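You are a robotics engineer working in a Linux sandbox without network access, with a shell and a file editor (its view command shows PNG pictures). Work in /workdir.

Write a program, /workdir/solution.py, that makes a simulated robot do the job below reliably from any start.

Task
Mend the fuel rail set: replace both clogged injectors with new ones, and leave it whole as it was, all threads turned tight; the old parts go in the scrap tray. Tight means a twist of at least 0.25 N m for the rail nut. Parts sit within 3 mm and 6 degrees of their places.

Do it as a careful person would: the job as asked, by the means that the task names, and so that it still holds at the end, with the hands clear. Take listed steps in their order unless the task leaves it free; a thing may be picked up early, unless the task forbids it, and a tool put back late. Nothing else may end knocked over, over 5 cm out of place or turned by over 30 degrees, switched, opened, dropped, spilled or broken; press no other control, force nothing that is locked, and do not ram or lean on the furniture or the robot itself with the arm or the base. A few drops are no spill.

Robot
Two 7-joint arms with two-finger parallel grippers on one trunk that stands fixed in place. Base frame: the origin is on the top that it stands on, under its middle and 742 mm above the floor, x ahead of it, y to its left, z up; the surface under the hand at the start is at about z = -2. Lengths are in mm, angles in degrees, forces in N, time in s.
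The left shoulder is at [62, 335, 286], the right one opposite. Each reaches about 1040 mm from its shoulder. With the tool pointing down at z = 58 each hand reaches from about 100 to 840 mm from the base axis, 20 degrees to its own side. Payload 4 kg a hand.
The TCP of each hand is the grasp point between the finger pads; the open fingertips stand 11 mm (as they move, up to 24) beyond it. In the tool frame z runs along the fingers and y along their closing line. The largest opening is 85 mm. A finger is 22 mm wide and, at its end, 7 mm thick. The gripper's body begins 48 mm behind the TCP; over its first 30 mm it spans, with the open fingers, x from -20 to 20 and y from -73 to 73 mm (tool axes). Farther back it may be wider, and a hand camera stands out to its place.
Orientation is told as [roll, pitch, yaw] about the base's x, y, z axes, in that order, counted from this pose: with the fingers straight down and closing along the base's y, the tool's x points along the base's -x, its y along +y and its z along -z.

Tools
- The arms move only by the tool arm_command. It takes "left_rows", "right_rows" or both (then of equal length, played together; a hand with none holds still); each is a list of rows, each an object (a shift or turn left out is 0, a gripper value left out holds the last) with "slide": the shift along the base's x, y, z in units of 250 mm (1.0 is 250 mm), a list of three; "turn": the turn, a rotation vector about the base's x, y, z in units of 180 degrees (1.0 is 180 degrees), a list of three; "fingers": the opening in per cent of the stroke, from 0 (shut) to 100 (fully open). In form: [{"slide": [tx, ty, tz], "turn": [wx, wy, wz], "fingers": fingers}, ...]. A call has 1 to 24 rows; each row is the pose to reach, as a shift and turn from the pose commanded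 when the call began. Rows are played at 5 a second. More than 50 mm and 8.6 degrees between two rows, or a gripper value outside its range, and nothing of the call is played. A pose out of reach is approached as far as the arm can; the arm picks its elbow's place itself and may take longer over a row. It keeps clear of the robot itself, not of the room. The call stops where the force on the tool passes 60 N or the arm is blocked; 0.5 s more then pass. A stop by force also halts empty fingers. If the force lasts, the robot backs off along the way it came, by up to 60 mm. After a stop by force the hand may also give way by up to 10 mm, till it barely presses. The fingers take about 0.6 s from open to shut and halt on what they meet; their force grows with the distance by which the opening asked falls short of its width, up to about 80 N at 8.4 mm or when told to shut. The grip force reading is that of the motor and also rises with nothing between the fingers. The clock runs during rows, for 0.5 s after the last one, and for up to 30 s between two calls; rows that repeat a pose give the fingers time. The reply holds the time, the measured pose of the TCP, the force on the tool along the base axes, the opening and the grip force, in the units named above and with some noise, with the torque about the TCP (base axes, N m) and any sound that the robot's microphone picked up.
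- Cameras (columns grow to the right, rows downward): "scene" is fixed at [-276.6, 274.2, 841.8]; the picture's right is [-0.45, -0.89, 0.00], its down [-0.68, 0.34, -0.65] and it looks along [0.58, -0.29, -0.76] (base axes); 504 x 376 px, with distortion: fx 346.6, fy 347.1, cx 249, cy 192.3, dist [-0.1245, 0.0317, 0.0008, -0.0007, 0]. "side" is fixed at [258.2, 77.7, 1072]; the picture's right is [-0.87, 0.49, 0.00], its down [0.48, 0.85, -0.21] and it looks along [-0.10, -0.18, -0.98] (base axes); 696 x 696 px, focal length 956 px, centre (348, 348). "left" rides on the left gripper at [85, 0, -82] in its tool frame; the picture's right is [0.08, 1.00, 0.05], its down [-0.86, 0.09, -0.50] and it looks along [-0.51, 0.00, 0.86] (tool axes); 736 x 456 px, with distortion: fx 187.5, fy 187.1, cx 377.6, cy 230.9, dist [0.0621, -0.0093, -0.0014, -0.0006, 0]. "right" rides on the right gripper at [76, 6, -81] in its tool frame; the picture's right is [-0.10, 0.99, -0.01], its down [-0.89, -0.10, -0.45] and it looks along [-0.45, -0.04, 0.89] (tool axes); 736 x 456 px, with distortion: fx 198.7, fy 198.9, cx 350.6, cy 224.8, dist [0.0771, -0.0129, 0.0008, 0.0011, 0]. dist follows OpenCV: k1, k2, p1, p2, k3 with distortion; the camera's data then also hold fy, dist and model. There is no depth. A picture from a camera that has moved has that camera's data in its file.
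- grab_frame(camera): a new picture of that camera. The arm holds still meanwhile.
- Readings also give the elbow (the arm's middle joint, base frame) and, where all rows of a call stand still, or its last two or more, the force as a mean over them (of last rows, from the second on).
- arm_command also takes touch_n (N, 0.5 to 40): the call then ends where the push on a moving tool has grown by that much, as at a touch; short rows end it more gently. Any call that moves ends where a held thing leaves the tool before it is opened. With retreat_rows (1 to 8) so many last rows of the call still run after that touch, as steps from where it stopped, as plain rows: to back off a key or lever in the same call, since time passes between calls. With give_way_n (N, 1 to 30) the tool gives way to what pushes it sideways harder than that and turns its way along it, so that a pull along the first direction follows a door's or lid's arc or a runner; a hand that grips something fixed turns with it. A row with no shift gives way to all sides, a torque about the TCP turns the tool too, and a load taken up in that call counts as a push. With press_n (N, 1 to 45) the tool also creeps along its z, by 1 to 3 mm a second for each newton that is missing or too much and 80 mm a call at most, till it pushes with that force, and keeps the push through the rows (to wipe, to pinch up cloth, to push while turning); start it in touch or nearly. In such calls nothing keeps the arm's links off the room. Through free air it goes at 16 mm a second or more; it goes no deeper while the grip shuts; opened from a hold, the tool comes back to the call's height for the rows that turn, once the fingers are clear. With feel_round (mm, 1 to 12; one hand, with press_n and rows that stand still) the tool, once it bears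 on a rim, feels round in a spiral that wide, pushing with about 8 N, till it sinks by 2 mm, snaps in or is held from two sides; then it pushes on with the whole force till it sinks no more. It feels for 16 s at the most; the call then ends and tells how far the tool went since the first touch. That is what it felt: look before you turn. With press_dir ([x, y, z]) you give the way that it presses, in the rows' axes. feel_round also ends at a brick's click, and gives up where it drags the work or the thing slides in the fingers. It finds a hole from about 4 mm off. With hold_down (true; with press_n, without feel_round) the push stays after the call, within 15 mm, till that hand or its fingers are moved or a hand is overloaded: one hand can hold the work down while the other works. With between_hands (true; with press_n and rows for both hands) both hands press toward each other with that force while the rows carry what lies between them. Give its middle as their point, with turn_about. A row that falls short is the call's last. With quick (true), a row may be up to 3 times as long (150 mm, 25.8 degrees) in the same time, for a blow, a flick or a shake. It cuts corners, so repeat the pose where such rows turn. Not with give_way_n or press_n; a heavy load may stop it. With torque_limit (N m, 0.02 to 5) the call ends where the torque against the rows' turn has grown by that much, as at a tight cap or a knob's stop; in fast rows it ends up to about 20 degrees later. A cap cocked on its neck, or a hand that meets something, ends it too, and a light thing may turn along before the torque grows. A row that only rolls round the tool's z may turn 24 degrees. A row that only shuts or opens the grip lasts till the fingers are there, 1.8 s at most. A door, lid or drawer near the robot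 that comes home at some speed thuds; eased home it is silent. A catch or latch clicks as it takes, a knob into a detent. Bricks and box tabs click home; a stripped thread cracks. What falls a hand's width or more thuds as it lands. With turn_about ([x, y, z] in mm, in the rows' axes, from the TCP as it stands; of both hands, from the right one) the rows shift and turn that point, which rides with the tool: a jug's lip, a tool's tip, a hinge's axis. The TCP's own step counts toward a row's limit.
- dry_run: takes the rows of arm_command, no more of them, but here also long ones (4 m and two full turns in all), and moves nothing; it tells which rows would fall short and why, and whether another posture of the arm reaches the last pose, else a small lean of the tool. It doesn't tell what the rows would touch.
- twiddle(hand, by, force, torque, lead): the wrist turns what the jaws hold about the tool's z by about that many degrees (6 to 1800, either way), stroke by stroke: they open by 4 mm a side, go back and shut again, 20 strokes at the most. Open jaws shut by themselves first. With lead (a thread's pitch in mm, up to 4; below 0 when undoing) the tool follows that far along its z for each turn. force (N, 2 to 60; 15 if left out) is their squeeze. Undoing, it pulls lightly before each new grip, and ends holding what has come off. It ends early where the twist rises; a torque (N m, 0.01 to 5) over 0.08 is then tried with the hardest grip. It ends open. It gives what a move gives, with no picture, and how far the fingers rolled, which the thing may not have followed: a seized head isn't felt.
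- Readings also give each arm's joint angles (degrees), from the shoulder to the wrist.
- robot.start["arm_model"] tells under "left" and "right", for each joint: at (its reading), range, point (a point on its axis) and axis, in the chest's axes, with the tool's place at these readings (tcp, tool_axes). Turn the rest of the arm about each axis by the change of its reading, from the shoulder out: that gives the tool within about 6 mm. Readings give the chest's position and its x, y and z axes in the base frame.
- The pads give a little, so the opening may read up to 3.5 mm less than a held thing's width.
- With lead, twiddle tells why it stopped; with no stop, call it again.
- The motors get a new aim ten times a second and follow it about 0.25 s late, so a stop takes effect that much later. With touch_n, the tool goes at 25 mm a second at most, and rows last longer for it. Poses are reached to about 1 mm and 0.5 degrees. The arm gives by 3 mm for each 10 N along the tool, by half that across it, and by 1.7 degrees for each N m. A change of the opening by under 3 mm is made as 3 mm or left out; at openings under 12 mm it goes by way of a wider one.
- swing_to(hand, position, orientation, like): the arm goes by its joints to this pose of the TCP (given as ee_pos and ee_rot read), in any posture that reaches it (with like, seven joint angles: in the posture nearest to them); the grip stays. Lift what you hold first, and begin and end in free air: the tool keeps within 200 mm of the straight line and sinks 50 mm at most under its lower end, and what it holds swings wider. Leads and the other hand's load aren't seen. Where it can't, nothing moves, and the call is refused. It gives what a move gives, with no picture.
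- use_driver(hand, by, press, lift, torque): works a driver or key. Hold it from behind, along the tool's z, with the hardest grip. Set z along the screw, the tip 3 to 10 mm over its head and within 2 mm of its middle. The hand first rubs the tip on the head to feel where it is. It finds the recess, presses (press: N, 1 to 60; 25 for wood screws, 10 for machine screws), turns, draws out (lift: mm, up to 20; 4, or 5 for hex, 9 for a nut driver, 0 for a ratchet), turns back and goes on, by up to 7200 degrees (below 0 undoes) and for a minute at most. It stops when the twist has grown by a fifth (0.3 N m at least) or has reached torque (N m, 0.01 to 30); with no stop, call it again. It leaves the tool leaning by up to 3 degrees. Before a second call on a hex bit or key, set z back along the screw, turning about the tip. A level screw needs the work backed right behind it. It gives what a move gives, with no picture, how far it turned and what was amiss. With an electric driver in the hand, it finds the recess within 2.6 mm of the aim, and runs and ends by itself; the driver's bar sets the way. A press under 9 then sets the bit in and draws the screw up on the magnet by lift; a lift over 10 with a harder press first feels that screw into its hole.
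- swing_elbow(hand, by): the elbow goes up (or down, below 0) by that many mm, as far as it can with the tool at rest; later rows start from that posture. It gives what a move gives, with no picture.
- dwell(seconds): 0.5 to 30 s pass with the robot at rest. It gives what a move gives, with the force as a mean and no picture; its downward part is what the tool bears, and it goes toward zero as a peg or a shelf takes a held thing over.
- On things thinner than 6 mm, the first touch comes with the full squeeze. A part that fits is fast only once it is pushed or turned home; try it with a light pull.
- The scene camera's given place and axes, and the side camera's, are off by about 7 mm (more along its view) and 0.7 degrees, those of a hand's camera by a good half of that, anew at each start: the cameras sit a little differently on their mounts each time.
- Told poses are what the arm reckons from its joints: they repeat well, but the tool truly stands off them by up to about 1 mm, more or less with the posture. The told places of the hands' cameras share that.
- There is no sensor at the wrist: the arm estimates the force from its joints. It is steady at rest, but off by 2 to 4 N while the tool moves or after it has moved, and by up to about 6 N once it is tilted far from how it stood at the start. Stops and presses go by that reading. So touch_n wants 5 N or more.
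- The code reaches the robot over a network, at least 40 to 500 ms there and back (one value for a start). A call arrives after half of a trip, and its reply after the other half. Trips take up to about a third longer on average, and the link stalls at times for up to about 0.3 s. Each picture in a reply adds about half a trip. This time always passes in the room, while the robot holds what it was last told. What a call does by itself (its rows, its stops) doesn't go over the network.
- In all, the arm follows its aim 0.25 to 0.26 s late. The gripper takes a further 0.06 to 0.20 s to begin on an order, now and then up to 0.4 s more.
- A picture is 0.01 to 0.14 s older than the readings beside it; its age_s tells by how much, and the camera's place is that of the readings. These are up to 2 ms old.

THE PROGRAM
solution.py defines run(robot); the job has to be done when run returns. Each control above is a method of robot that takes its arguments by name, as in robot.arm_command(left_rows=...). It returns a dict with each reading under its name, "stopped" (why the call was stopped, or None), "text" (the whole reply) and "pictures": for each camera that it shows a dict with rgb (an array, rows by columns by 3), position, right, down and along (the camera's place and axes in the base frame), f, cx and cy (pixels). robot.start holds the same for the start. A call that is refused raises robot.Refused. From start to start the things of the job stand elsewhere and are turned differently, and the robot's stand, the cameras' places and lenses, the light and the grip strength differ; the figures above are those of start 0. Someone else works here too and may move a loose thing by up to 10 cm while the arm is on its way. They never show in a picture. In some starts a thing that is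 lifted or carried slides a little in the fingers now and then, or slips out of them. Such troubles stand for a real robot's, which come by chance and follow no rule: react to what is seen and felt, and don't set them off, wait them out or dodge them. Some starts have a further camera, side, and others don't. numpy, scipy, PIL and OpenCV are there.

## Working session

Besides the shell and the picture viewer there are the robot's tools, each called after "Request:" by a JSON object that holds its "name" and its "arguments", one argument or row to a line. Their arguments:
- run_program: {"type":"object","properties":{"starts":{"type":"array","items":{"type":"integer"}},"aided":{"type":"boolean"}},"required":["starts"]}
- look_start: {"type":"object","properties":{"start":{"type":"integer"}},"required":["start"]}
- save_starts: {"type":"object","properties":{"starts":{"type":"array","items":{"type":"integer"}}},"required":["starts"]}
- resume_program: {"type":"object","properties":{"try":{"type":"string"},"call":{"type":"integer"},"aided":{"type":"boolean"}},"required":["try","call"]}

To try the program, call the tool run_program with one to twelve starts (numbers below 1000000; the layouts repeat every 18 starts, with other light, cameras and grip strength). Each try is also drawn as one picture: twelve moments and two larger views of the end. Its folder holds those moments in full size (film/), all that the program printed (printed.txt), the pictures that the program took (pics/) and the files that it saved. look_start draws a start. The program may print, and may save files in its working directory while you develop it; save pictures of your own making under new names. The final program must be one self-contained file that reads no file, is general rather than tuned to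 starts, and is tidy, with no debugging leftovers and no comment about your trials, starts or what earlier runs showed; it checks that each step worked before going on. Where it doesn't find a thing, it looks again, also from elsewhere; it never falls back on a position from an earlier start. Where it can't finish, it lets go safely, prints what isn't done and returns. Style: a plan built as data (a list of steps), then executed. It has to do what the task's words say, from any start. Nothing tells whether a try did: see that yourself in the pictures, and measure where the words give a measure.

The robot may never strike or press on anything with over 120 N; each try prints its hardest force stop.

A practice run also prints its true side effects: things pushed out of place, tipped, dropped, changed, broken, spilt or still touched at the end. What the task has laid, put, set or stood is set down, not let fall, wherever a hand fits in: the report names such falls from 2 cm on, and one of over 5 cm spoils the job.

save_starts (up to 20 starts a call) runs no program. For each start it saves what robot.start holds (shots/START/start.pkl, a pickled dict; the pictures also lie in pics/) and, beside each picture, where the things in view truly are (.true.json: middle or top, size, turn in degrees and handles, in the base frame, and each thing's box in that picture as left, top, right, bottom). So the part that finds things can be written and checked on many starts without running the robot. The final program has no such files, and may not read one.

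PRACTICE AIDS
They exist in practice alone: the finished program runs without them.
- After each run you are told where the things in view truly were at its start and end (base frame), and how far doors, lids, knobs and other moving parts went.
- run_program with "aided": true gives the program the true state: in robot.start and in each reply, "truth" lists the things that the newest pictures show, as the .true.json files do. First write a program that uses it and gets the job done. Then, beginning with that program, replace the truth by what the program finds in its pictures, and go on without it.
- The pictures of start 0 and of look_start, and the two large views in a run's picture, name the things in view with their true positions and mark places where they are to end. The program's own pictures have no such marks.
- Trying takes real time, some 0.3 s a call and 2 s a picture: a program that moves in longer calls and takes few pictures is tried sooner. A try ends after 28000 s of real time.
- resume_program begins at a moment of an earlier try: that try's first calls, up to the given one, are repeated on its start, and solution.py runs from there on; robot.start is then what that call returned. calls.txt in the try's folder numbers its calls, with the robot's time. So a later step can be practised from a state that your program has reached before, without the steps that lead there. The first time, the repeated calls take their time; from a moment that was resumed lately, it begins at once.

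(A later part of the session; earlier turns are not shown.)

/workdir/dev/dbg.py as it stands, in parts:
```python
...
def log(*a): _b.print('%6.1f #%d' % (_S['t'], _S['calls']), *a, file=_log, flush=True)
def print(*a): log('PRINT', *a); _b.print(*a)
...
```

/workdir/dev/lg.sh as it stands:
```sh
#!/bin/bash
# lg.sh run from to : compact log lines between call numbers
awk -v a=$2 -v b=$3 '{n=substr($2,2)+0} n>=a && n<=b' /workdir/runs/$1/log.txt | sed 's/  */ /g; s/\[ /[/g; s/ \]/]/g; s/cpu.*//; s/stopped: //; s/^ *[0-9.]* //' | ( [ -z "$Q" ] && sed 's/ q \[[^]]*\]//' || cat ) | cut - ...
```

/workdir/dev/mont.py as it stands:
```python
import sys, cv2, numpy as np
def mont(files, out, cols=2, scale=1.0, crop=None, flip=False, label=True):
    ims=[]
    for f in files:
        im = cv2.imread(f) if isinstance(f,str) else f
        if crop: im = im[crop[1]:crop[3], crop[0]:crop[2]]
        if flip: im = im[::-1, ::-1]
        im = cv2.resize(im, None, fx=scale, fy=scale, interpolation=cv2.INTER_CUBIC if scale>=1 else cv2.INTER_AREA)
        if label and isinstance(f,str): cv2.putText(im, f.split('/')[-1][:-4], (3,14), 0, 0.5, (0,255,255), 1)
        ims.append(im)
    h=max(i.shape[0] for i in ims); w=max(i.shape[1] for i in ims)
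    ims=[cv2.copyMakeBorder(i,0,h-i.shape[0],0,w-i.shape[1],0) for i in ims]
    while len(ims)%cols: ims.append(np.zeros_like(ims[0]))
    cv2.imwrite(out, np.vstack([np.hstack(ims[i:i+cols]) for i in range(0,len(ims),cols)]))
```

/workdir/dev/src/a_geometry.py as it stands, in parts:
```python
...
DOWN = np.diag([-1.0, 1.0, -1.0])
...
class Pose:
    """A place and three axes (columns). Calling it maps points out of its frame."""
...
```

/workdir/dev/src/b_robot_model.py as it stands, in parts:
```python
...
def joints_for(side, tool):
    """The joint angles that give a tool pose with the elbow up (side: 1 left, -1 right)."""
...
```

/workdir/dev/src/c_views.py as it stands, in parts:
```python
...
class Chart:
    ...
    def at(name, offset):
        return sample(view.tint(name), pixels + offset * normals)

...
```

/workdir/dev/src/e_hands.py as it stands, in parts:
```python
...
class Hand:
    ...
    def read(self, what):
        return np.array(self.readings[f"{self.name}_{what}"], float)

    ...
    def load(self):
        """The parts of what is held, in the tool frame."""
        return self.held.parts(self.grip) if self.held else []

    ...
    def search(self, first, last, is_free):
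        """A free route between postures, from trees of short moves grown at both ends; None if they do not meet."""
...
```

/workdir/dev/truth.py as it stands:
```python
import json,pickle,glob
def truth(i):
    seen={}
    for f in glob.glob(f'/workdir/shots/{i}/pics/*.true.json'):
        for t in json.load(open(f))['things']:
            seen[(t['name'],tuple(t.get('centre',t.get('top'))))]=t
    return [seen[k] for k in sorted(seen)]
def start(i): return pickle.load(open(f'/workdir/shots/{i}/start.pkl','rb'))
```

```bash
cd /workdir; for r in runs/021*; do echo $r; grep -h "torque" $r/log.txt | grep -v "stop=None\|stopped=None" | cut -c1-260 | tail -4; done 2>&1 | head -70
```

```text
runs/021_start36
1067.6 #525    L roll<screw_on_nut<carry_out [209.9 125.  150.2] [  0.   -0.3 164.3] g 23.2 F [2 1 0] q [ 16  11 -42 132  12  40 -51] stopped in row 6 (left hand): the torque grew by the amount asked; the commanded pose is now the measured one
1081.8 #528    L screw_on_nut<carry_out<run [209.7 124.7 150. ] [  0.   -0.1 126.6] g 34.8 F [2 0 1] q [ -2  20 -68 132  27  44 -31] fingers rolled: 1.0 strokes: 2 stopped: the twist at the wrist rose to the torque asked for
1275.7 #617    R roll<screw_on_nut<carry_out [ 260.9 -172.6  150.4] [  -0.1   -0.4 -114.4] g 23.2 F [2 2 1] q [-10  15 -57 131  19  42   6] stopped in row 6 (right hand): the torque grew by the amount asked; the commanded pose is now the measured one
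1290.4 #620    R screw_on_nut<carry_out<run [ 260.8 -173.1  150.7] [   0.1   -0.4 -160.2] g 34.8 F [0 2 0] q [  3  11 -40 132  11  41 -30] fingers rolled: 10.0 strokes: 2 stopped: the twist at the wrist rose to the torque asked for
runs/021_start37
1100.6 #545    R roll<screw_on_nut<carry_out [198.2 233.1 141.7] [  -0.2   -0.3 -104.5] g 23.6 F [-1 -2  2] q [ 57  51 -41  69  32  71 -22] stopped in row 3 (right hand): the torque grew by the amount asked; the commanded pose is now the measured one
1115.8 #548    R screw_on_nut<carry_out<run [198.3 232.9 142.3] [   0.    -0.6 -164.4] g 35.2 F [0 0 2] q [ 74  45  -3  70   2  65 -62] fingers rolled: 10.0 strokes: 2 stopped: the twist at the wrist rose to the torque asked for
1240.0 #616    R roll<screw_on_nut<carry_out [231.9 -64.8 146.9] [  -0.4    0.3 -118.3] g 23.6 F [0 0 0] q [ 59  15   3 124  -2  41   7] stopped in row 7 (right hand): the torque grew by the amount asked; the commanded pose is now the measured one
runs/021_start38
 789.3 #439    L roll<screw_on_nut<carry_out [310.8 233.1 145.9] [  -0.3   -0.3 -169.3] g 22.8 F [ 2 -1  2] q [ 15  10  -7 131   2  39 -34] stopped in row 6 (left hand): the torque grew by the amount asked; the commanded pose is now the measured one
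runs/021_start39
 901.6 #477    L roll<screw_on_nut<carry_out [251.7 248.7 163. ] [ -0.3  -0.1 -93. ] g 26.3 F [-1  2 -4] q [-101  -61  -57  137  -47   89  -21] stopped in row 2 (left hand): the torque grew by the amount asked; the commanded pose is now the measured one
 917.4 #480    L screw_on_nut<carry_out<run [251.5 247.2 163.2] [  0.   -0.5 146.4] g 39.2 F [ 0  0 -2] q [-81 -10 -92 136 -14  45  33] fingers rolled: 10.0 strokes: 2 stopped: the twist at the wrist rose to the torque asked for
1084.0 #568    R roll<screw_on_nut<carry_out [305.6 -85.1 161.7] [ -0.2   0.2 -17.9] g 25.9 F [-2  1 -1] q [ -6  41 -78 115  45  63  69] stopped in row 2 (right hand): the torque grew by the amount asked; the commanded pose is now the measured one
1099.6 #571    R screw_on_nut<carry_out<run [306.8 -85.5 162.3] [  -0.1    0.  -153.9] g 38.9 F [-1 -1  0] q [ 53  16  10 118  -4  46 -14] fingers rolled: 11.0 strokes: 2 stopped: the twist at the wrist rose to the torque asked for
runs/021_start40
 986.7 #496    R roll<screw_on_nut<carry_out [194.1 208.5 144.6] [ -0.1   0.2 -55.9] g 22.9 F [2 0 1] q [ 53  50 -46  76  36  69  23] stopped in row 3 (right hand): the torque grew by the amount asked; the commanded pose is now the measured one
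1040.0 #517    R roll<screw_on_nut<carry_out [193.3 208.8 146.3] [ 0.2 -0.3 24.2] g 22.9 F [ 0 -1  2] q [ 47  57 -65  76  51  77  93] stopped in row 2 (right hand): the torque grew by the amount asked; the commanded pose is now the measured one
1087.3 #520    R screw_on_nut<carry_out<run [194.8 208.  144.4] [ -0.1  -0.3 -43.1] g 34.8 F [2 2 1] q [79 41  5 77 -4 62 64] fingers rolled: 87.0 strokes: 5 stopped: the twist at the wrist rose to the torque asked for
1217.4 #589    R roll<screw_on_nut<carry_out [242.  -80.7 149.1] [ -0.2   0.1 -90.7] g 23.1 F [2 0 1] q [ 42  15 -14 124   5  42  30] stopped in row 5 (right hand): the torque grew by the amount asked; the commanded pose is now the measured one
runs/021_start43
runs/021_start45
1483.5 #736    R roll<screw_on_nut<carry_out [248.1 258.9 142.8] [  0.    0.  -68.8] g 23.1 F [-2 -2  2] q [73 50  1 60 -1 71 40] stopped in row 5 (right hand): the torque grew by the amount asked; the commanded pose is now the measured one
1498.6 #739    R screw_on_nut<carry_out<run [248.  259.2 142.8] [  -0.1    0.1 -115.2] g 34.4 F [ 1 -1 -1] q [ 85  52  31  60 -25  73   7] fingers rolled: 8.0 strokes: 2 stopped: the twist at the wrist rose to the torque asked for
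1715.8 #834    R roll<screw_on_nut<carry_out [221.3 -35.3 142.2] [ -0.2   0.  -22.4] g 22.9 F [ 2 -1  3] q [ 18  30 -60 119  35  50  60] stopped in row 3 (right hand): the torque grew by the amount asked; the commanded pose is now the measured one
1731.0 #837    R screw_on_nut<carry_out<run [221.7 -35.8 141.5] [  -0.1   -0.2 -124.3] g 34.9 F [ 0 -2  2] q [ 71  18  13 121  -6  42   1] fingers rolled: 1.0 strokes: 2 stopped: the twist at the wrist rose to the torque asked for
runs/021_start46
runs/021_start47
runs/021_start49
 881.1 #470    L roll<screw_on_nut<carry_out [278.8 216.8 151.3] [  -0.1    0.1 -148.3] g 23.2 F [ 1 -2  0] q [-10  10 -42 133  10  40 -71] stopped in row 5 (left hand): the torque grew by the amount asked; the commanded pose is now the measured one
 895.6 #473    L screw_on_nut<carry_out<run [279.  216.8 151.5] [  0.    0.2 147.5] g 35.2 F [-1 -1 -1] q [-35  24 -79 133  34  47 -35] fingers rolled: 1.0 strokes: 2 stopped: the twist at the wrist rose to the torque asked for
1082.6 #562    R roll<screw_on_nut<carry_out [263.8 -87.9 152. ] [  0.    0.  -65.3] g 24.0 F [ 2  2 -1] q [ 20  18 -37 122  16  44  48] stopped in row 4 (right hand): the torque grew by the amount asked; the commanded pose is now the measured one
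1097.1 #565    R screw_on_nut<carry_out<run [263.8 -87.9 151.5] [  -0.1   -0.1 -134.2] g 35.6 F [ 1 -2  0] q [ 61  14  14 124  -5  43   2] fingers rolled: 1.0 strokes: 2 stopped: the twist at the wrist rose to the torque asked for
runs/021_start50
 948.1 #496    L roll<screw_on_nut<carry_out [157.7  53.4 157.8] [ 0.1  0.2 68.1] g 25.2 F [1 1 1] q [ 42  14 -33 126  10  43  30] stopped in row 9 (left hand): the torque grew by the amount asked; the commanded pose is now the measured one
 962.8 #499    L screw_on_nut<carry_out<run [157.6  53.  157.2] [ 0.   0.  98.5] g 37.5 F [0 2 0] q [ 67  11  -3 126   1  42  10] fingers rolled: 1.0 strokes: 2 stopped: the twist at the wrist rose to the torque asked for
1142.3 #592    R roll<screw_on_nut<carry_out [ 343.9 -213.5  158.3] [  0.5  -0.1 164.6] g 25.2 F [0 3 0] q [ 55  14  39 125 -12  45 -23] stopped in row 9 (right hand): the torque grew by the amount asked; the commanded pose is now the measured one
1156.6 #595    R screw_on_nut<carry_out<run [ 343.8 -213.6  157.6] [   0.4   -0.4 -167.3] g 38.1 F [ 0  1 -1] q [ 33  13  13 124  -4  44  -5] fingers rolled: 8.0 strokes: 2 stopped: the twist at the wrist rose to the torque asked for
runs/021_start53
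 936.0 #480    L screw_on_nut<carry_out<run [190.5  78.1 145.1] [ -0.1  -0.1 106.4] g 34.8 F [ 0 -1  0] q [ 67  12   5 129  -2  39  13] fingers rolled: 10.0 strokes: 2 stopped: the twist at the wrist rose to the torque asked for
1078.2 #550    R roll<screw_on_nut<carry_out [ 221.9 -219.6  152.6] [  0.1  -0.1 155.1] g 23.2 F [-3  0  1] q [ 20   0 -14 141   0  39 -59] stopped in row 9 (right hand): the torque grew by the amount asked; the commanded pose is now the measured one
1211.2 #599    L roll<screw_on_nut<carry_out [ 222.2 -218.7  145. ] [  0.    0.1 121.4] g 23.6 F [0 1 1] q [ 70  44  -6  72   5  64 -18] stopped in row 7 (left hand): the torque grew by the amount asked; the commanded pose is now the measured one
1225.2 #602    L screw_on_nut<carry_out<run [ 222.5 -218.5  144.8] [ 0.1  0.  90.1] g 34.8 F [ 0 -1 -1] q [ 62  46 -22  72  17  66   5] fingers rolled: 10.0 strokes: 2 stopped: the twist at the wrist rose to the torque asked for
```

```bash
cd /workdir; grep -h "YAW" runs/022_start43/log.txt runs/022_start38/log.txt | cut -c1-170
```

```text
 150.8 #58 YAW stop held 0.25 later 0.25 free 0.27  err [ 1.1 -0.6 -1.6] yaw -76.0 tilt 0
 127.9 #57 YAW stroke held 0.09 later 0.11 free 0.10  err [0.4 0.2 0.4] yaw 18.0 tilt 0
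 144.5 #63 YAW stroke held 0.02 later 0.00 free 0.06  err [0.4 0.2 1.4] yaw 117.0 tilt 0
 159.0 #69 YAW stroke held -0.07 later -0.08 free -0.06  err [0.4 0.2 1.4] yaw -140.0 tilt 0
 173.6 #75 YAW stroke held 0.05 later 0.06 free 0.04  err [0.4 0.2 2.4] yaw -41.0 tilt 0
 185.0 #81 YAW stop held -0.14 later -0.01 free 0.00  err [0.4 0.2 2.4] yaw -104.0 tilt 0
 191.0 #87 YAW limit 0.35 True held -0.14 later -0.03 free 0.02  err [0.4 0.2 2.4] yaw -106.0 tilt 0
 197.6 #92 YAW limit 0.5 True held 0.14 later 0.37 free 0.07  err [0.4 0.2 2.4] yaw -117.0 tilt 0
 206.5 #97 YAW limit 0.7 False held 0.14 later 0.29 free -0.01  err [0.4 0.2 2.4] yaw -120.0 tilt 0
 222.9 #100 YAW twiddle 0.3 None  err [0.4 0.2 2.4] yaw -121.0 tilt 0
 236.3 #102 YAW twiddle 0.4 the twist at the wrist rose to the torque asked for  err [0.4 0.2 2.4] yaw -121.0 tilt 0
 302.1 #133 YAW stroke held 0.10 later 0.09 free 0.11  err [ 0.   0.3 -1.3] yaw -105.0 tilt 0
 319.5 #139 YAW stroke held -0.08 later -0.09 free -0.06  err [ 0.   0.3 -0.3] yaw -3.0 tilt 0
 332.6 #145 YAW stop held 0.05 later 0.33 free 0.14  err [ 0.   0.3 -0.3] yaw -127.0 tilt 0
 342.8 #151 YAW limit 0.35 False held 0.09 later 0.03 free -0.04  err [ 0.   0.3 -0.3] yaw -128.0 tilt 0
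 351.0 #156 YAW limit 0.5 False held 0.03 later 0.05 free -0.14  err [ 0.   0.3 -0.3] yaw -128.0 tilt 0
 359.5 #161 YAW limit 0.7 False held 0.38 later 0.11 free 0.03  err [ 0.   0.3 -0.3] yaw -129.0 tilt 0
 367.8 #164 YAW twiddle 0.3 None  err [ 0.   0.3 -0.3] yaw -129.0 tilt 0
 375.5 #166 YAW twiddle 0.4 None  err [ 0.   0.3 -0.3] yaw -130.0 tilt 0
```

```bash
cd /workdir/dev; for r in 43 46; do n=$(grep -m1 PRINT ../runs/021_start$r/log.txt | awk '{print substr($2,2)}'); Q=1 W=200 ./lg.sh 021_start$r $((n-16)) $n | grep -v "view\|set_gap\|is_held" | sed 's/ g [0-9.]* F \[[^]]*\]//' | tail -12; echo; done
```

```text
#95 L shift<feel<unscrew [235.4 185.3 152.] [0.1 0.3 -89.4] q [114 27 100 138 -34 52 -80] stopped in row 3 (left hand): the force on the tool changed by as much as was asked; the comm
#96 L shift<feel<unscrew [235.4 185.3 152.] [0.1 0.3 -89.4] q [114 27 100 138 -34 52 -80] stopped in row 3 (left hand): the force on the tool changed by as much as was asked; the comm
#97 SEE nut fit_in_hand [235.4 185.4 131.7] yaw 90.6 tilt 0.3 | err [0.4 -0.6 -0.3] yaw 4.0 tilt 0 grip [-0. 0. 27.4] chg [-0. 0. 0.5] [0. 0. 0.] 
#98 L shift<lift<unscrew [235.4 185.4 176.7] [0.1 0.3 -89.4] q [120 27 108 136 -30 57 -83]
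#99 L follow<move<travel [235.3 185.5 192.] [0.1 0.3 -89.4] q [123 28 113 134 -29 61 -83]
#100 L raise_elbow<travel<travel [235.3 184.9 191.8] [0.1 0.2 -89.4] q [151 7 122 134 -7 50 -115] left hand out of reach, approached as far as the arm can: row 1
#102 L follow<travel<travel [469.8 400.4 44.5] [-0.1 -0.1 -89.3] q [147 -40 151 112 33 36 -108]
#103 L follow<travel<travel [470.1 400.1 45.] [-0.1 -0.1 -89.3] q [147 -40 151 112 33 36 -108]
#104 L follow<move<travel [470.2 399.8 60.1] [-0.1 -0.1 -89.3] q [146 -39 149 112 31 38 -107]
#106 L follow<travel<travel [370.3 540.5 379.5] [0. -0.1 -120.4] q [98 -12 124 85 10 88 -33]
#106 PRINT Trouble in the step 'take off the first rail nut': it found no way there; nothing moved.
#106 STEP take off the first rail nut

#162 SEE nut fit_in_hand [245.8 -237.7 135.1] yaw 156.3 tilt 0.3 | err [0.8 0.3 0.1] yaw -179.0 tilt 0 grip [-0. 0. 27.9] chg [-0. 0. 1.1] [-0. 0. -0.] 
#163 R shift<lift<unscrew [245.2 -237.6 181.1] [0.2 -0.2 -23.8] q [-36 53 -116 135 48 79 53]
#164 R follow<move<travel [244.7 -237.6 196.1] [0.2 -0.2 -23.7] q [-37 52 -118 133 45 82 54]
#165 R raise_elbow<travel<travel [244.7 -237.8 195.9] [0.2 -0.2 -23.7] q [-85 9 -115 133 10 51 120] right hand out of reach, approached as far as the arm can: row 1
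#167 R follow<travel<travel [382.8 -314.7 166.6] [0. 0.1 177.2] q [-123 -38 -94 119 -43 65 47]
#168 R follow<travel<travel [445.3 -425.3 46.9] [-0.1 0.1 66.3] q [-150 -69 -95 114 -72 78 -32]
#169 R raise_elbow<travel<travel [445.5 -425.4 47.2] [-0.1 0.1 66.4] q [-171 -40 -143 115 -39 38 -60] right hand out of reach, approached as far as the arm can: row 1
#170 R follow<move<travel [445.5 -425. 62.5] [-0.1 0.1 66.4] q [-169 -39 -139 114 -39 41 -60]
#171 R raise_elbow<travel<travel [445.4 -425. 62.6] [-0.1 0.1 66.4] q [-172 -38 -144 114 -35 39 -63] right hand out of reach, approached as far as the arm can: row 1
#173 R follow<travel<travel [369.6 -540.3 379.9] [0.1 -0.1 119.8] q [-166 -19 -107 83 -18 92 -4]
#173 PRINT Trouble in the step 'take off the second rail nut': it found no way there; nothing moved.
#173 STEP take off the second rail nut
```

```bash
cd /workdir/dev; python3 - <<'E'
import re,glob,pickle
from truth import start
print([ (j['range']) for j in start(0)['arm_model']['left']['joints']] if 'joints' in start(0)['arm_model']['left'] else start(0)['arm_model']['left'].keys())
for f in sorted(glob.glob('../runs/021*/log.txt')):
    L=[l for l in open(f) if ' q [' in l]
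    Q=[list(map(int,re.search(r' q \[([^]]*)\]',l).group(1).split())) for l in L]
    big=[(l.split()[1],l.split()[3][:25],q) for l,q in zip(L,Q) if abs(q[6])>150]
    print(f[8:20],len(big),big[:2],big[-1:])
E
grep -h PRINT ../runs/021_start4[36]/log.txt | cut -c1-150
```

```text
dict_keys(['at', 'range', 'point', 'axis', 'slides', 'tcp', 'tool_axes'])
021_start36/ 0 [] []
021_start37/ 32 [('#4', 'raise_elbow<travel<travel', [-35, 11, -60, 93, 10, 82, 154]), ('#619', 'screw_on_nut<carry_out<ru', [96, 18, 50, 126, -21, 44, -175])] [('#730', 'shift<draw_back<carry_out', [134, 20, 111, 79, -20, 107, -170])]
021_start38/ 49 [('#442', 'screw_on_nut<carry_out<ru', [-37, 31, -78, 130, 40, 51, 165]), ('#443', 'set_gap<draw_back<carry_o', [-37, 31, -78, 130, 40, 51, 165])] [('#571', 'shift<draw_back<carry_out', [-51, 28, -117, 81, 26, 110, 173])]
021_start39/ 1 [('#4', 'follow<move<travel', [-2, 11, -29, 86, 5, 84, 154])] [('#4', 'follow<move<travel', [-2, 11, -29, 86, 5, 84, 154])]
021_start40/ 37 [('#5', 'raise_elbow<travel<travel', [116, -12, 92, 96, 12, 84, 154]), ('#592', 'screw_on_nut<carry_out<ru', [95, 18, 52, 126, -20, 44, -175])] [('#708', 'shift<draw_back<carry_out', [131, 21, 113, 79, -20, 108, -169])]
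021_start43/ 0 [] []
021_start45/ 0 [] []
021_start46/ 0 [] []
021_start47/ 0 [] []
021_start49/ 0 [] []
021_start50/ 1 [('#1', 'raise_elbow<travel<travel', [80, -13, 59, 94, 11, 92, 160])] [('#1', 'raise_elbow<travel<travel', [80, -13, 59, 94, 11, 92, 160])]
021_start53/ 0 [] []
 255.5 #106 PRINT Trouble in the step 'take off the first rail nut': it found no way there; nothing moved.
 264.6 #111 PRINT Trouble in the step 'take off the first rail nut': it found no way there; nothing moved.
 273.9 #116 PRINT Trouble in the step 'take off the first rail nut': it found no way there; nothing moved.
 283.0 #121 PRINT Trouble in the step 'take off the first rail nut': it found no way there; nothing moved.
 292.1 #126 PRINT Trouble in the step 'take off the first rail nut': it found no way there; nothing moved.
 301.4 #131 PRINT Trouble in the step 'bring the hands clear': it found no way there; nothing moved.
 310.6 #136 PRINT Trouble in the step 'bring the hands clear': it found no way there; nothing moved.
 319.9 #141 PRINT Trouble in the step 'bring the hands clear': it found no way there; nothing moved.
 331.1 #147 PRINT Trouble in the step 'bring the hands clear': it found no way there; nothing moved.
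 340.6 #152 PRINT Trouble in the step 'bring the hands clear': it found no way there; nothing moved.
 340.6 #152 PRINT Not done: take off the first rail nut; take off the second rail nut; take off the rail; scrap the first clogged injector; scrap the 
 423.0 #173 PRINT Trouble in the step 'take off the second rail nut': it found no way there; nothing moved.
 443.3 #185 PRINT Trouble in the step 'take off the second rail nut': it found no way there; nothing moved.
 463.4 #197 PRINT Trouble in the step 'take off the second rail nut': it found no way there; nothing moved.
 483.9 #209 PRINT Trouble in the step 'take off the second rail nut': it found no way there; nothing moved.
 504.0 #221 PRINT Trouble in the step 'take off the second rail nut': it found no way there; nothing moved.
 524.1 #233 PRINT Trouble in the step 'bring the hands clear': it found no way there; nothing moved.
 544.4 #245 PRINT Trouble in the step 'bring the hands clear': it found no way there; nothing moved.
 564.9 #257 PRINT Trouble in the step 'bring the hands clear': it found no way there; nothing moved.
 584.8 #269 PRINT Trouble in the step 'bring the hands clear': it found no way there; nothing moved.
 603.2 #280 PRINT Trouble in the step 'bring the hands clear': it found no way there; nothing moved.
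 603.2 #280 PRINT Not done: take off the second rail nut; take off the rail; scrap the first clogged injector; scrap the second clogged injector; fit 
```

```bash
cd /workdir/dev; ls ../shots | tr '\n' ' '; python3 - <<'E'
import glob,pickle,os
for _f in sorted(glob.glob('/workdir/dev/src/[a-y]*.py')): exec(compile(open(_f).read(),_f,'exec'))
for d in sorted(os.listdir('../shots'),key=int)[:60]:
    s=pickle.load(open(f'../shots/{d}/start.pkl','rb')); o=[d]
    for n,sd in (('left',1),('right',-1)):
        p=Pose(np.array(s[n+'_ee_pos']),Rotation.from_euler('xyz',s[n+'_ee_rot'],degrees=True).as_matrix()@DOWN)
        q=np.array(s[n+'_joint angles']); o+=[p.at.round().astype(int),'q3 %d q7 %d pred %d'%(q[2],q[6],joints_for(sd,p)[6])]
    print(*o)
E
grep -c "unwind" ../runs/021*/log.txt
```

```text
0 1 10 1010 11 12 13 14 15 16 17 18 2 3 31 4 5 500005 6 7 8 9 0 [367  80 373] q3 -17 q7 137 pred 140 [ 465 -400  352] q3 73 q7 -146 pred -170
1 [327 185 415] q3 0 q7 151 pred 151 [ 357 -119  373] q3 -21 q7 141 pred 144
2 [372 271 346] q3 73 q7 135 pred 169 [369 -73 397] q3 -3 q7 139 pred 140
3 [315 206 433] q3 42 q7 147 pred 153 [ 360 -110  435] q3 -8 q7 142 pred 143
4 [432 329 320] q3 -100 q7 132 pred 179 [ 361 -104  375] q3 -24 q7 139 pred 143
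5 [435 433 365] q3 37 q7 -156 pred -164 [458 -47 372] q3 -12 q7 140 pred 144
6 [491 233 329] q3 -58 q7 145 pred 167 [ 348 -142  414] q3 -24 q7 144 pred 146
7 [338 165 363] q3 -18 q7 148 pred 149 [ 423 -180  359] q3 -67 q7 136 pred 157
8 [459 -18 385] q3 3 q7 140 pred 138 [ 450 -477  372] q3 57 q7 -143 pred -159
9 [342 308 393] q3 62 q7 148 pred 175 [373 -45 340] q3 -8 q7 135 pred 137
10 [460  -2 386] q3 -10 q7 137 pred 140 [ 393 -435  389] q3 82 q7 -146 pred -162
11 [366  83 337] q3 -18 q7 137 pred 141 [ 308 -217  411] q3 46 q7 144 pred 155
12 [388 248 381] q3 -21 q7 164 pred 165 [365 -89 396] q3 0 q7 141 pred 141
13 [343 153 393] q3 -15 q7 147 pred 148 [ 426 -174  351] q3 -64 q7 136 pred 156
14 [542  44 350] q3 -16 q7 144 pred 149 [ 453 -433  334] q3 66 q7 -144 pred -165
15 [364  96 383] q3 -20 q7 138 pred 142 [ 405 -217  357] q3 -75 q7 140 pred 161
16 [333 173 418] q3 -1 q7 150 pred 150 [ 359 -111  410] q3 -9 q7 142 pred 143
17 [459  29 413] q3 -11 q7 139 pred 142 [ 398 -510  396] q3 41 q7 -143 pred -151
18 [540  62 317] q3 -22 q7 142 pred 150 [ 366 -278  338] q3 65 q7 121 pred 170
31 [342 156 426] q3 -20 q7 147 pred 148 [ 348 -141  422] q3 -17 q7 145 pred 146
1010 [384 253 380] q3 -93 q7 138 pred 166 [366 -88 384] q3 -18 q7 138 pred 141
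500005 [314 208 390] q3 58 q7 137 pred 154 [365 -92 370] q3 -17 q7 138 pred 142
../runs/021_start36/log.txt:1
../runs/021_start37/log.txt:0
../runs/021_start38/log.txt:0
../runs/021_start39/log.txt:0
../runs/021_start40/log.txt:1
../runs/021_start43/log.txt:0
../runs/021_start45/log.txt:0
../runs/021_start46/log.txt:0
../runs/021_start47/log.txt:1
../runs/021_start49/log.txt:0
../runs/021_start50/log.txt:0
../runs/021_start53/log.txt:0
```

```bash
cd /workdir/dev; W=190 ./lg.sh 021_start39 384 412 | grep "SEE\|PRINT\|STEP\|view"; grep -h "SEE nut find" ../runs/021*/log.txt | awk '{print $7}' | sort | uniq -c | tr '\n' ' '
```

```text
#389 view 54 left look<look<look_at
#392 view 55 left look<look<look_at
#392 SEE nut find match 0.57 [422.3 522.1 -4.1] yaw 0.0 tilt 0.0 | err [53.3 -1.9 -7.1] yaw -156.0 tilt 0 
#396 view 56 left look<look<pick_up
#396 SEE nut fit match 0.34 [421.6 523.3 -1.4] yaw 0.0 tilt 0.0 | err [52.6 -0.7 -4.4] yaw -156.0 tilt 0 
#396 SEE nut fit match 0.08 [419.4 524.7 0.4] yaw 0.0 tilt 0.0 | err [50.4 0.7 -2.6] yaw -156.0 tilt 0 
#396 PRINT Trouble in the step 'screw the first rail nut on tight': the nut is no longer where it was.
#398 STEP screw the first rail nut on tight
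#403 view 57 left look<look<look_at
#407 view 58 left look<look<look_at
#407 SEE nut find match 0.83 [369.5 524.9 3.6] yaw -0.0 tilt 0.0 | err [0.5 0.9 0.6] yaw -156.0 tilt 0 
#410 view 59 left look<look<look_at
      1 0.57       1 0.61       1 0.72       1 0.73       2 0.76       1 0.77       1 0.78       2 0.79       4 0.80       1 0.81       2 0.82       4 0.83       4 0.85       1 0.86       5 0.87       4 0.88      10 0.89       5 0.90       5 0.91       5 0.92       3 0.93       3 0.94       5 0.95       1 0.96       2 0.97       2 0.98       4 1.00 
```

```bash
cd /workdir/dev; cat lib.py | head -60; grep -h "SEE nut find match 0.[67]" ../runs/021*/log.txt | cut -c1-150; python3 - <<'E'
import pickle
for n in (54,55):
    d=pickle.load(open('../runs/021_start39/v%03d.pkl'%n,'rb')); print([(t['centre']) for t in d['truth'] if t['name'].endswith('nut')], [p[0].round() for nm,p in d['bench'][2] if nm=='nut'])
E
```

```text
import glob as _g
for _f in sorted(_g.glob('/workdir/dev/src/[a-y]*.py')): exec(compile(open(_f).read(),_f,'exec'))
np.set_printoptions(precision=2,suppress=True,linewidth=200)
from mont import mont
def vzoom(view, at, size=80, px=400, up=(0,0,1), parts=(), covers=(), hulls=(), pts=(), gain=1.0, img=None):
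    at=np.asarray(at,float); eye=view.camera.at; v=at-eye; D=norm(v); v=v/D
    r=unit(np.cross(v,up)); d=np.cross(v,r); g=(np.arange(px)-px/2+.5)/px*size
    uv=view.project(at+g[None,:,None]*r+g[:,None,None]*d).astype(np.float32)
    src=np.clip(view.rgb[...,::-1]*gain,0,255).astype(np.uint8) if img is None else img
    im=cv2.remap(src,uv[...,0],uv[...,1],cv2.INTER_CUBIC)
    def pp(P):
        c=(np.asarray(P,float)-eye)@np.array([r,d,v]).T; return c[:,:2]/np.maximum(c[:,2:],1)*D/size*px+px/2-.5
    if len(parts):
        w,n=outline(view,parts,covers)
        for p in pp(w@np.vstack(parts)): cv2.circle(im,tuple((p*16).astype(int)),12,(0,0,255),-1,cv2.LINE_AA,4)
    for h in hulls: cv2.polylines(im,[cv2.convexHull((pp(h)*16).astype(np.int32))],True,(0,255,255),1,cv2.LINE_AA,4)
    if len(pts):
        for p in pp(pts): cv2.circle(im,tuple((p*16).astype(int)),24,(255,0,255),-1,cv2.LINE_AA,4)
    return im
def fixed(p): return View(p,camera_of(p))
import pickle
def loadview(f, corr=None):
    d=pickle.load(open(f,'rb')); p=dict(d['pic']); p['rgb']=cv2.imdecode(p['rgb'],1)
    v=View(p,camera_of(p)@(corr or Pose(*d['corr']))); v.mount=Pose(*d['mount']); v.tool=camera_of(p)@v.mount.inverse(); v=v.without([v.tool(x) for x in gripper_parts(d['gap'])])
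    v.d=d; v.pic=p; v.tag=d['tag']; v.hand=d['hand']; v.gap=d['gap']; v.file=f
    return v
def views(run): return [loadview(f) for f in sorted(_g.glob(f'/workdir/runs/{run}/v*.pkl'))]
def rtruth(run): return pickle.load(open(f'/workdir/runs/{run}/truth.pkl','rb'))
def vortho(v,z=0,x=(-150,750),y=(-800,800),mm=3,img=None):
    P=np.stack(np.broadcast_arrays(np.arange(x[1],x[0],-mm)[:,None],np.arange(y[1],y[0],-mm)[None],z),-1).astype(float); uv=v.project(P).astype(np.float32)
    src=np.clip(v.rgb[...,::-1]*v.clear[...,None],0,255).astype(np.uint8) if img is None else img
    return cv2.remap(src,uv[...,0],uv[...,1],cv2.INTER_LINEAR)
def bgr(v): return np.clip(v.rgb[...,::-1],0,255).astype(np.uint8)
SURV=['015_start2']+['016_start%d'%i for i in (0,3,7,9,13,16)]

def armparts(v):
    out=[]
    for n in ('left','right'):
        h=Hand.__new__(Hand); h.name=n; h.side=1 if n=='left' else -1; h.shoulder=SHOULDER*(1,h.side,1); h.readings=v.d['readings']; h.held=None
        out+=h.parts() if n!=v.hand else h.arm_parts()
    return out
def survey(r,tags=('start','rest','inner','front')): return [v.without(armparts(v)+STAND_PARTS) for v in views(r) if v.tag in tags]
def tfix(r):
    T=rtruth(r); N=sorted([np.array(t['centre']) for t in T if t['name']=='rail nut'],key=lambda p:-p[1]); s=norm((N[1]-N[0])[:2])/316
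    rail=[t for t in T if t['name']=='fuel rail'][0]
    return upright([*((N[0]+N[1])/2)[:2],rail['centre'][2]-123*s],heading(N[1]-N[0])),s
def seatedparts(F,s): return [p for x in SEATS for p in (F@upright(np.array([x,0,SEAT_HEIGHT])*s)).place(INJECTOR_BODY,s)]
def flat(v,P,a,b,ra,rb,s,k=8,step=5,gain=1.3):
    A=np.arange(ra[0]*k,ra[1]*k)/k; B=np.arange(rb[1]*k,rb[0]*k,-1)/k
    uv=v.project(P(s*(A[None,:,None]*np.array(a)+B[:,None,None]*np.array(b)))).astype(np.float32)
    im=cv2.remap(np.clip(v.rgb[...,::-1]*gain,0,255).astype(np.uint8),uv[...,0],uv[...,1],cv2.INTER_CUBIC); g=im.copy()
    for i,x in enumerate(A):
        if x%step==0: cv2.line(g,(i,0),(i,len(B)),(0,255,255),1)
    for i,x in enumerate(B):
        if x%step==0: cv2.line(g,(0,i),(len(A),i),(0,255,255),1)
    im=cv2.addWeighted(im,.85,g,.15,0)
    for i,x in enumerate(A):
        if x%(2*step)==0: cv2.putText(im,str(int(x)),(i+1,10),0,.35,(0,0,255))
    for i,x in enumerate(B):
        if x%(2*step)==0: cv2.putText(im,str(int(x)),(1,i-1),0,.35,(0,0,255))
 260.6 #129 SEE nut find match 0.73 [231.  -65.2 122.6] yaw 0.0 tilt 0.0 | err [ 0.   0.8 -0.4] yaw 34.0 tilt 0 cpu 0.4
 241.4 #106 SEE nut find match 0.79 [306.3 -85.1 143.4] yaw 0.0 tilt 0.0 | err [-0.7  0.9  0.4] yaw -81.0 tilt 0 cpu 0.4
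 731.1 #385 SEE nut find match 0.76 [294.6 276.1   3.7] yaw -0.0 tilt 0.0 | err [ 0.6  0.1 -2.3] yaw 102.0 tilt 0 cpu 0.7
1749.7 #850 SEE nut find match 0.79 [221.7 -36.  122.8] yaw -0.0 tilt 0.0 | err [-0.3  0.  -0.2] yaw -42.0 tilt 0 cpu 0.5
 103.7 #38 SEE nut find match 0.61 [300.   50.7 127.4] yaw -0.0 tilt 0.0 | err [-0.   0.7 -1.6] yaw -101.0 tilt 0 cpu 0.2
  89.2 #39 SEE nut find match 0.76 [281.5 124.7 138.8] yaw 0.0 tilt 0.0 | err [ 1.5 -0.3 -0.2] yaw -89.0 tilt 0 cpu 0.2
  95.0 #42 SEE nut find match 0.72 [157.6  53.8 138.6] yaw -0.0 tilt 0.0 | err [-0.4 -0.2 -0.4] yaw 108.0 tilt 0 cpu 0.5
 247.3 #121 SEE nut find match 0.77 [ 343.8 -213.5  138.7] yaw -0.0 tilt 0.0 | err [-1.2 -0.5  0.7] yaw -55.0 tilt 0 cpu 0.3
1241.0 #614 SEE nut find match 0.78 [ 222.5 -219.3  125.9] yaw 0.0 tilt 0.0 | err [ 0.5  0.7 -0.1] yaw -164.0 tilt 0 cpu 0.6
[[421.0, 525.0, 3.0], [596.0, -150.0, 3.0]] [array([421., 525.,  -5.]), array([ 596., -150.,   -6.])]
[[369.0, 524.0, 3.0], [596.0, -150.0, 3.0]] [array([421., 525.,  -5.]), array([ 596., -150.,   -6.])]
```

```bash
cd /workdir/dev; cat ed.py; python3 - <<'E'
from ed import *
f='i_steps'
import inspect
print(inspect.getsource(sub))
E
```

```text
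def sub(f,a,b):
    p=f if f.startswith('/') or '.py' in f and '_' not in f[:2] else 'src/'+f; s=open(p).read(); assert s.count(a)>=1,(f,a); open(p,'w').write(s.replace(a,b,1))
def cut(f,a,b,new):
    """replace from the start of a up to (not including) b"""
    p='src/'+f; s=open(p).read(); i=s.index(a); j=s.index(b,i+1) if b else len(s); open(p,'w').write(s[:i]+new+s[j:])
def sub(f,a,b):
    p=f if f.startswith('/') or '.py' in f and '_' not in f[:2] else 'src/'+f; s=open(p).read(); assert s.count(a)>=1,(f,a); open(p,'w').write(s.replace(a,b,1))
```

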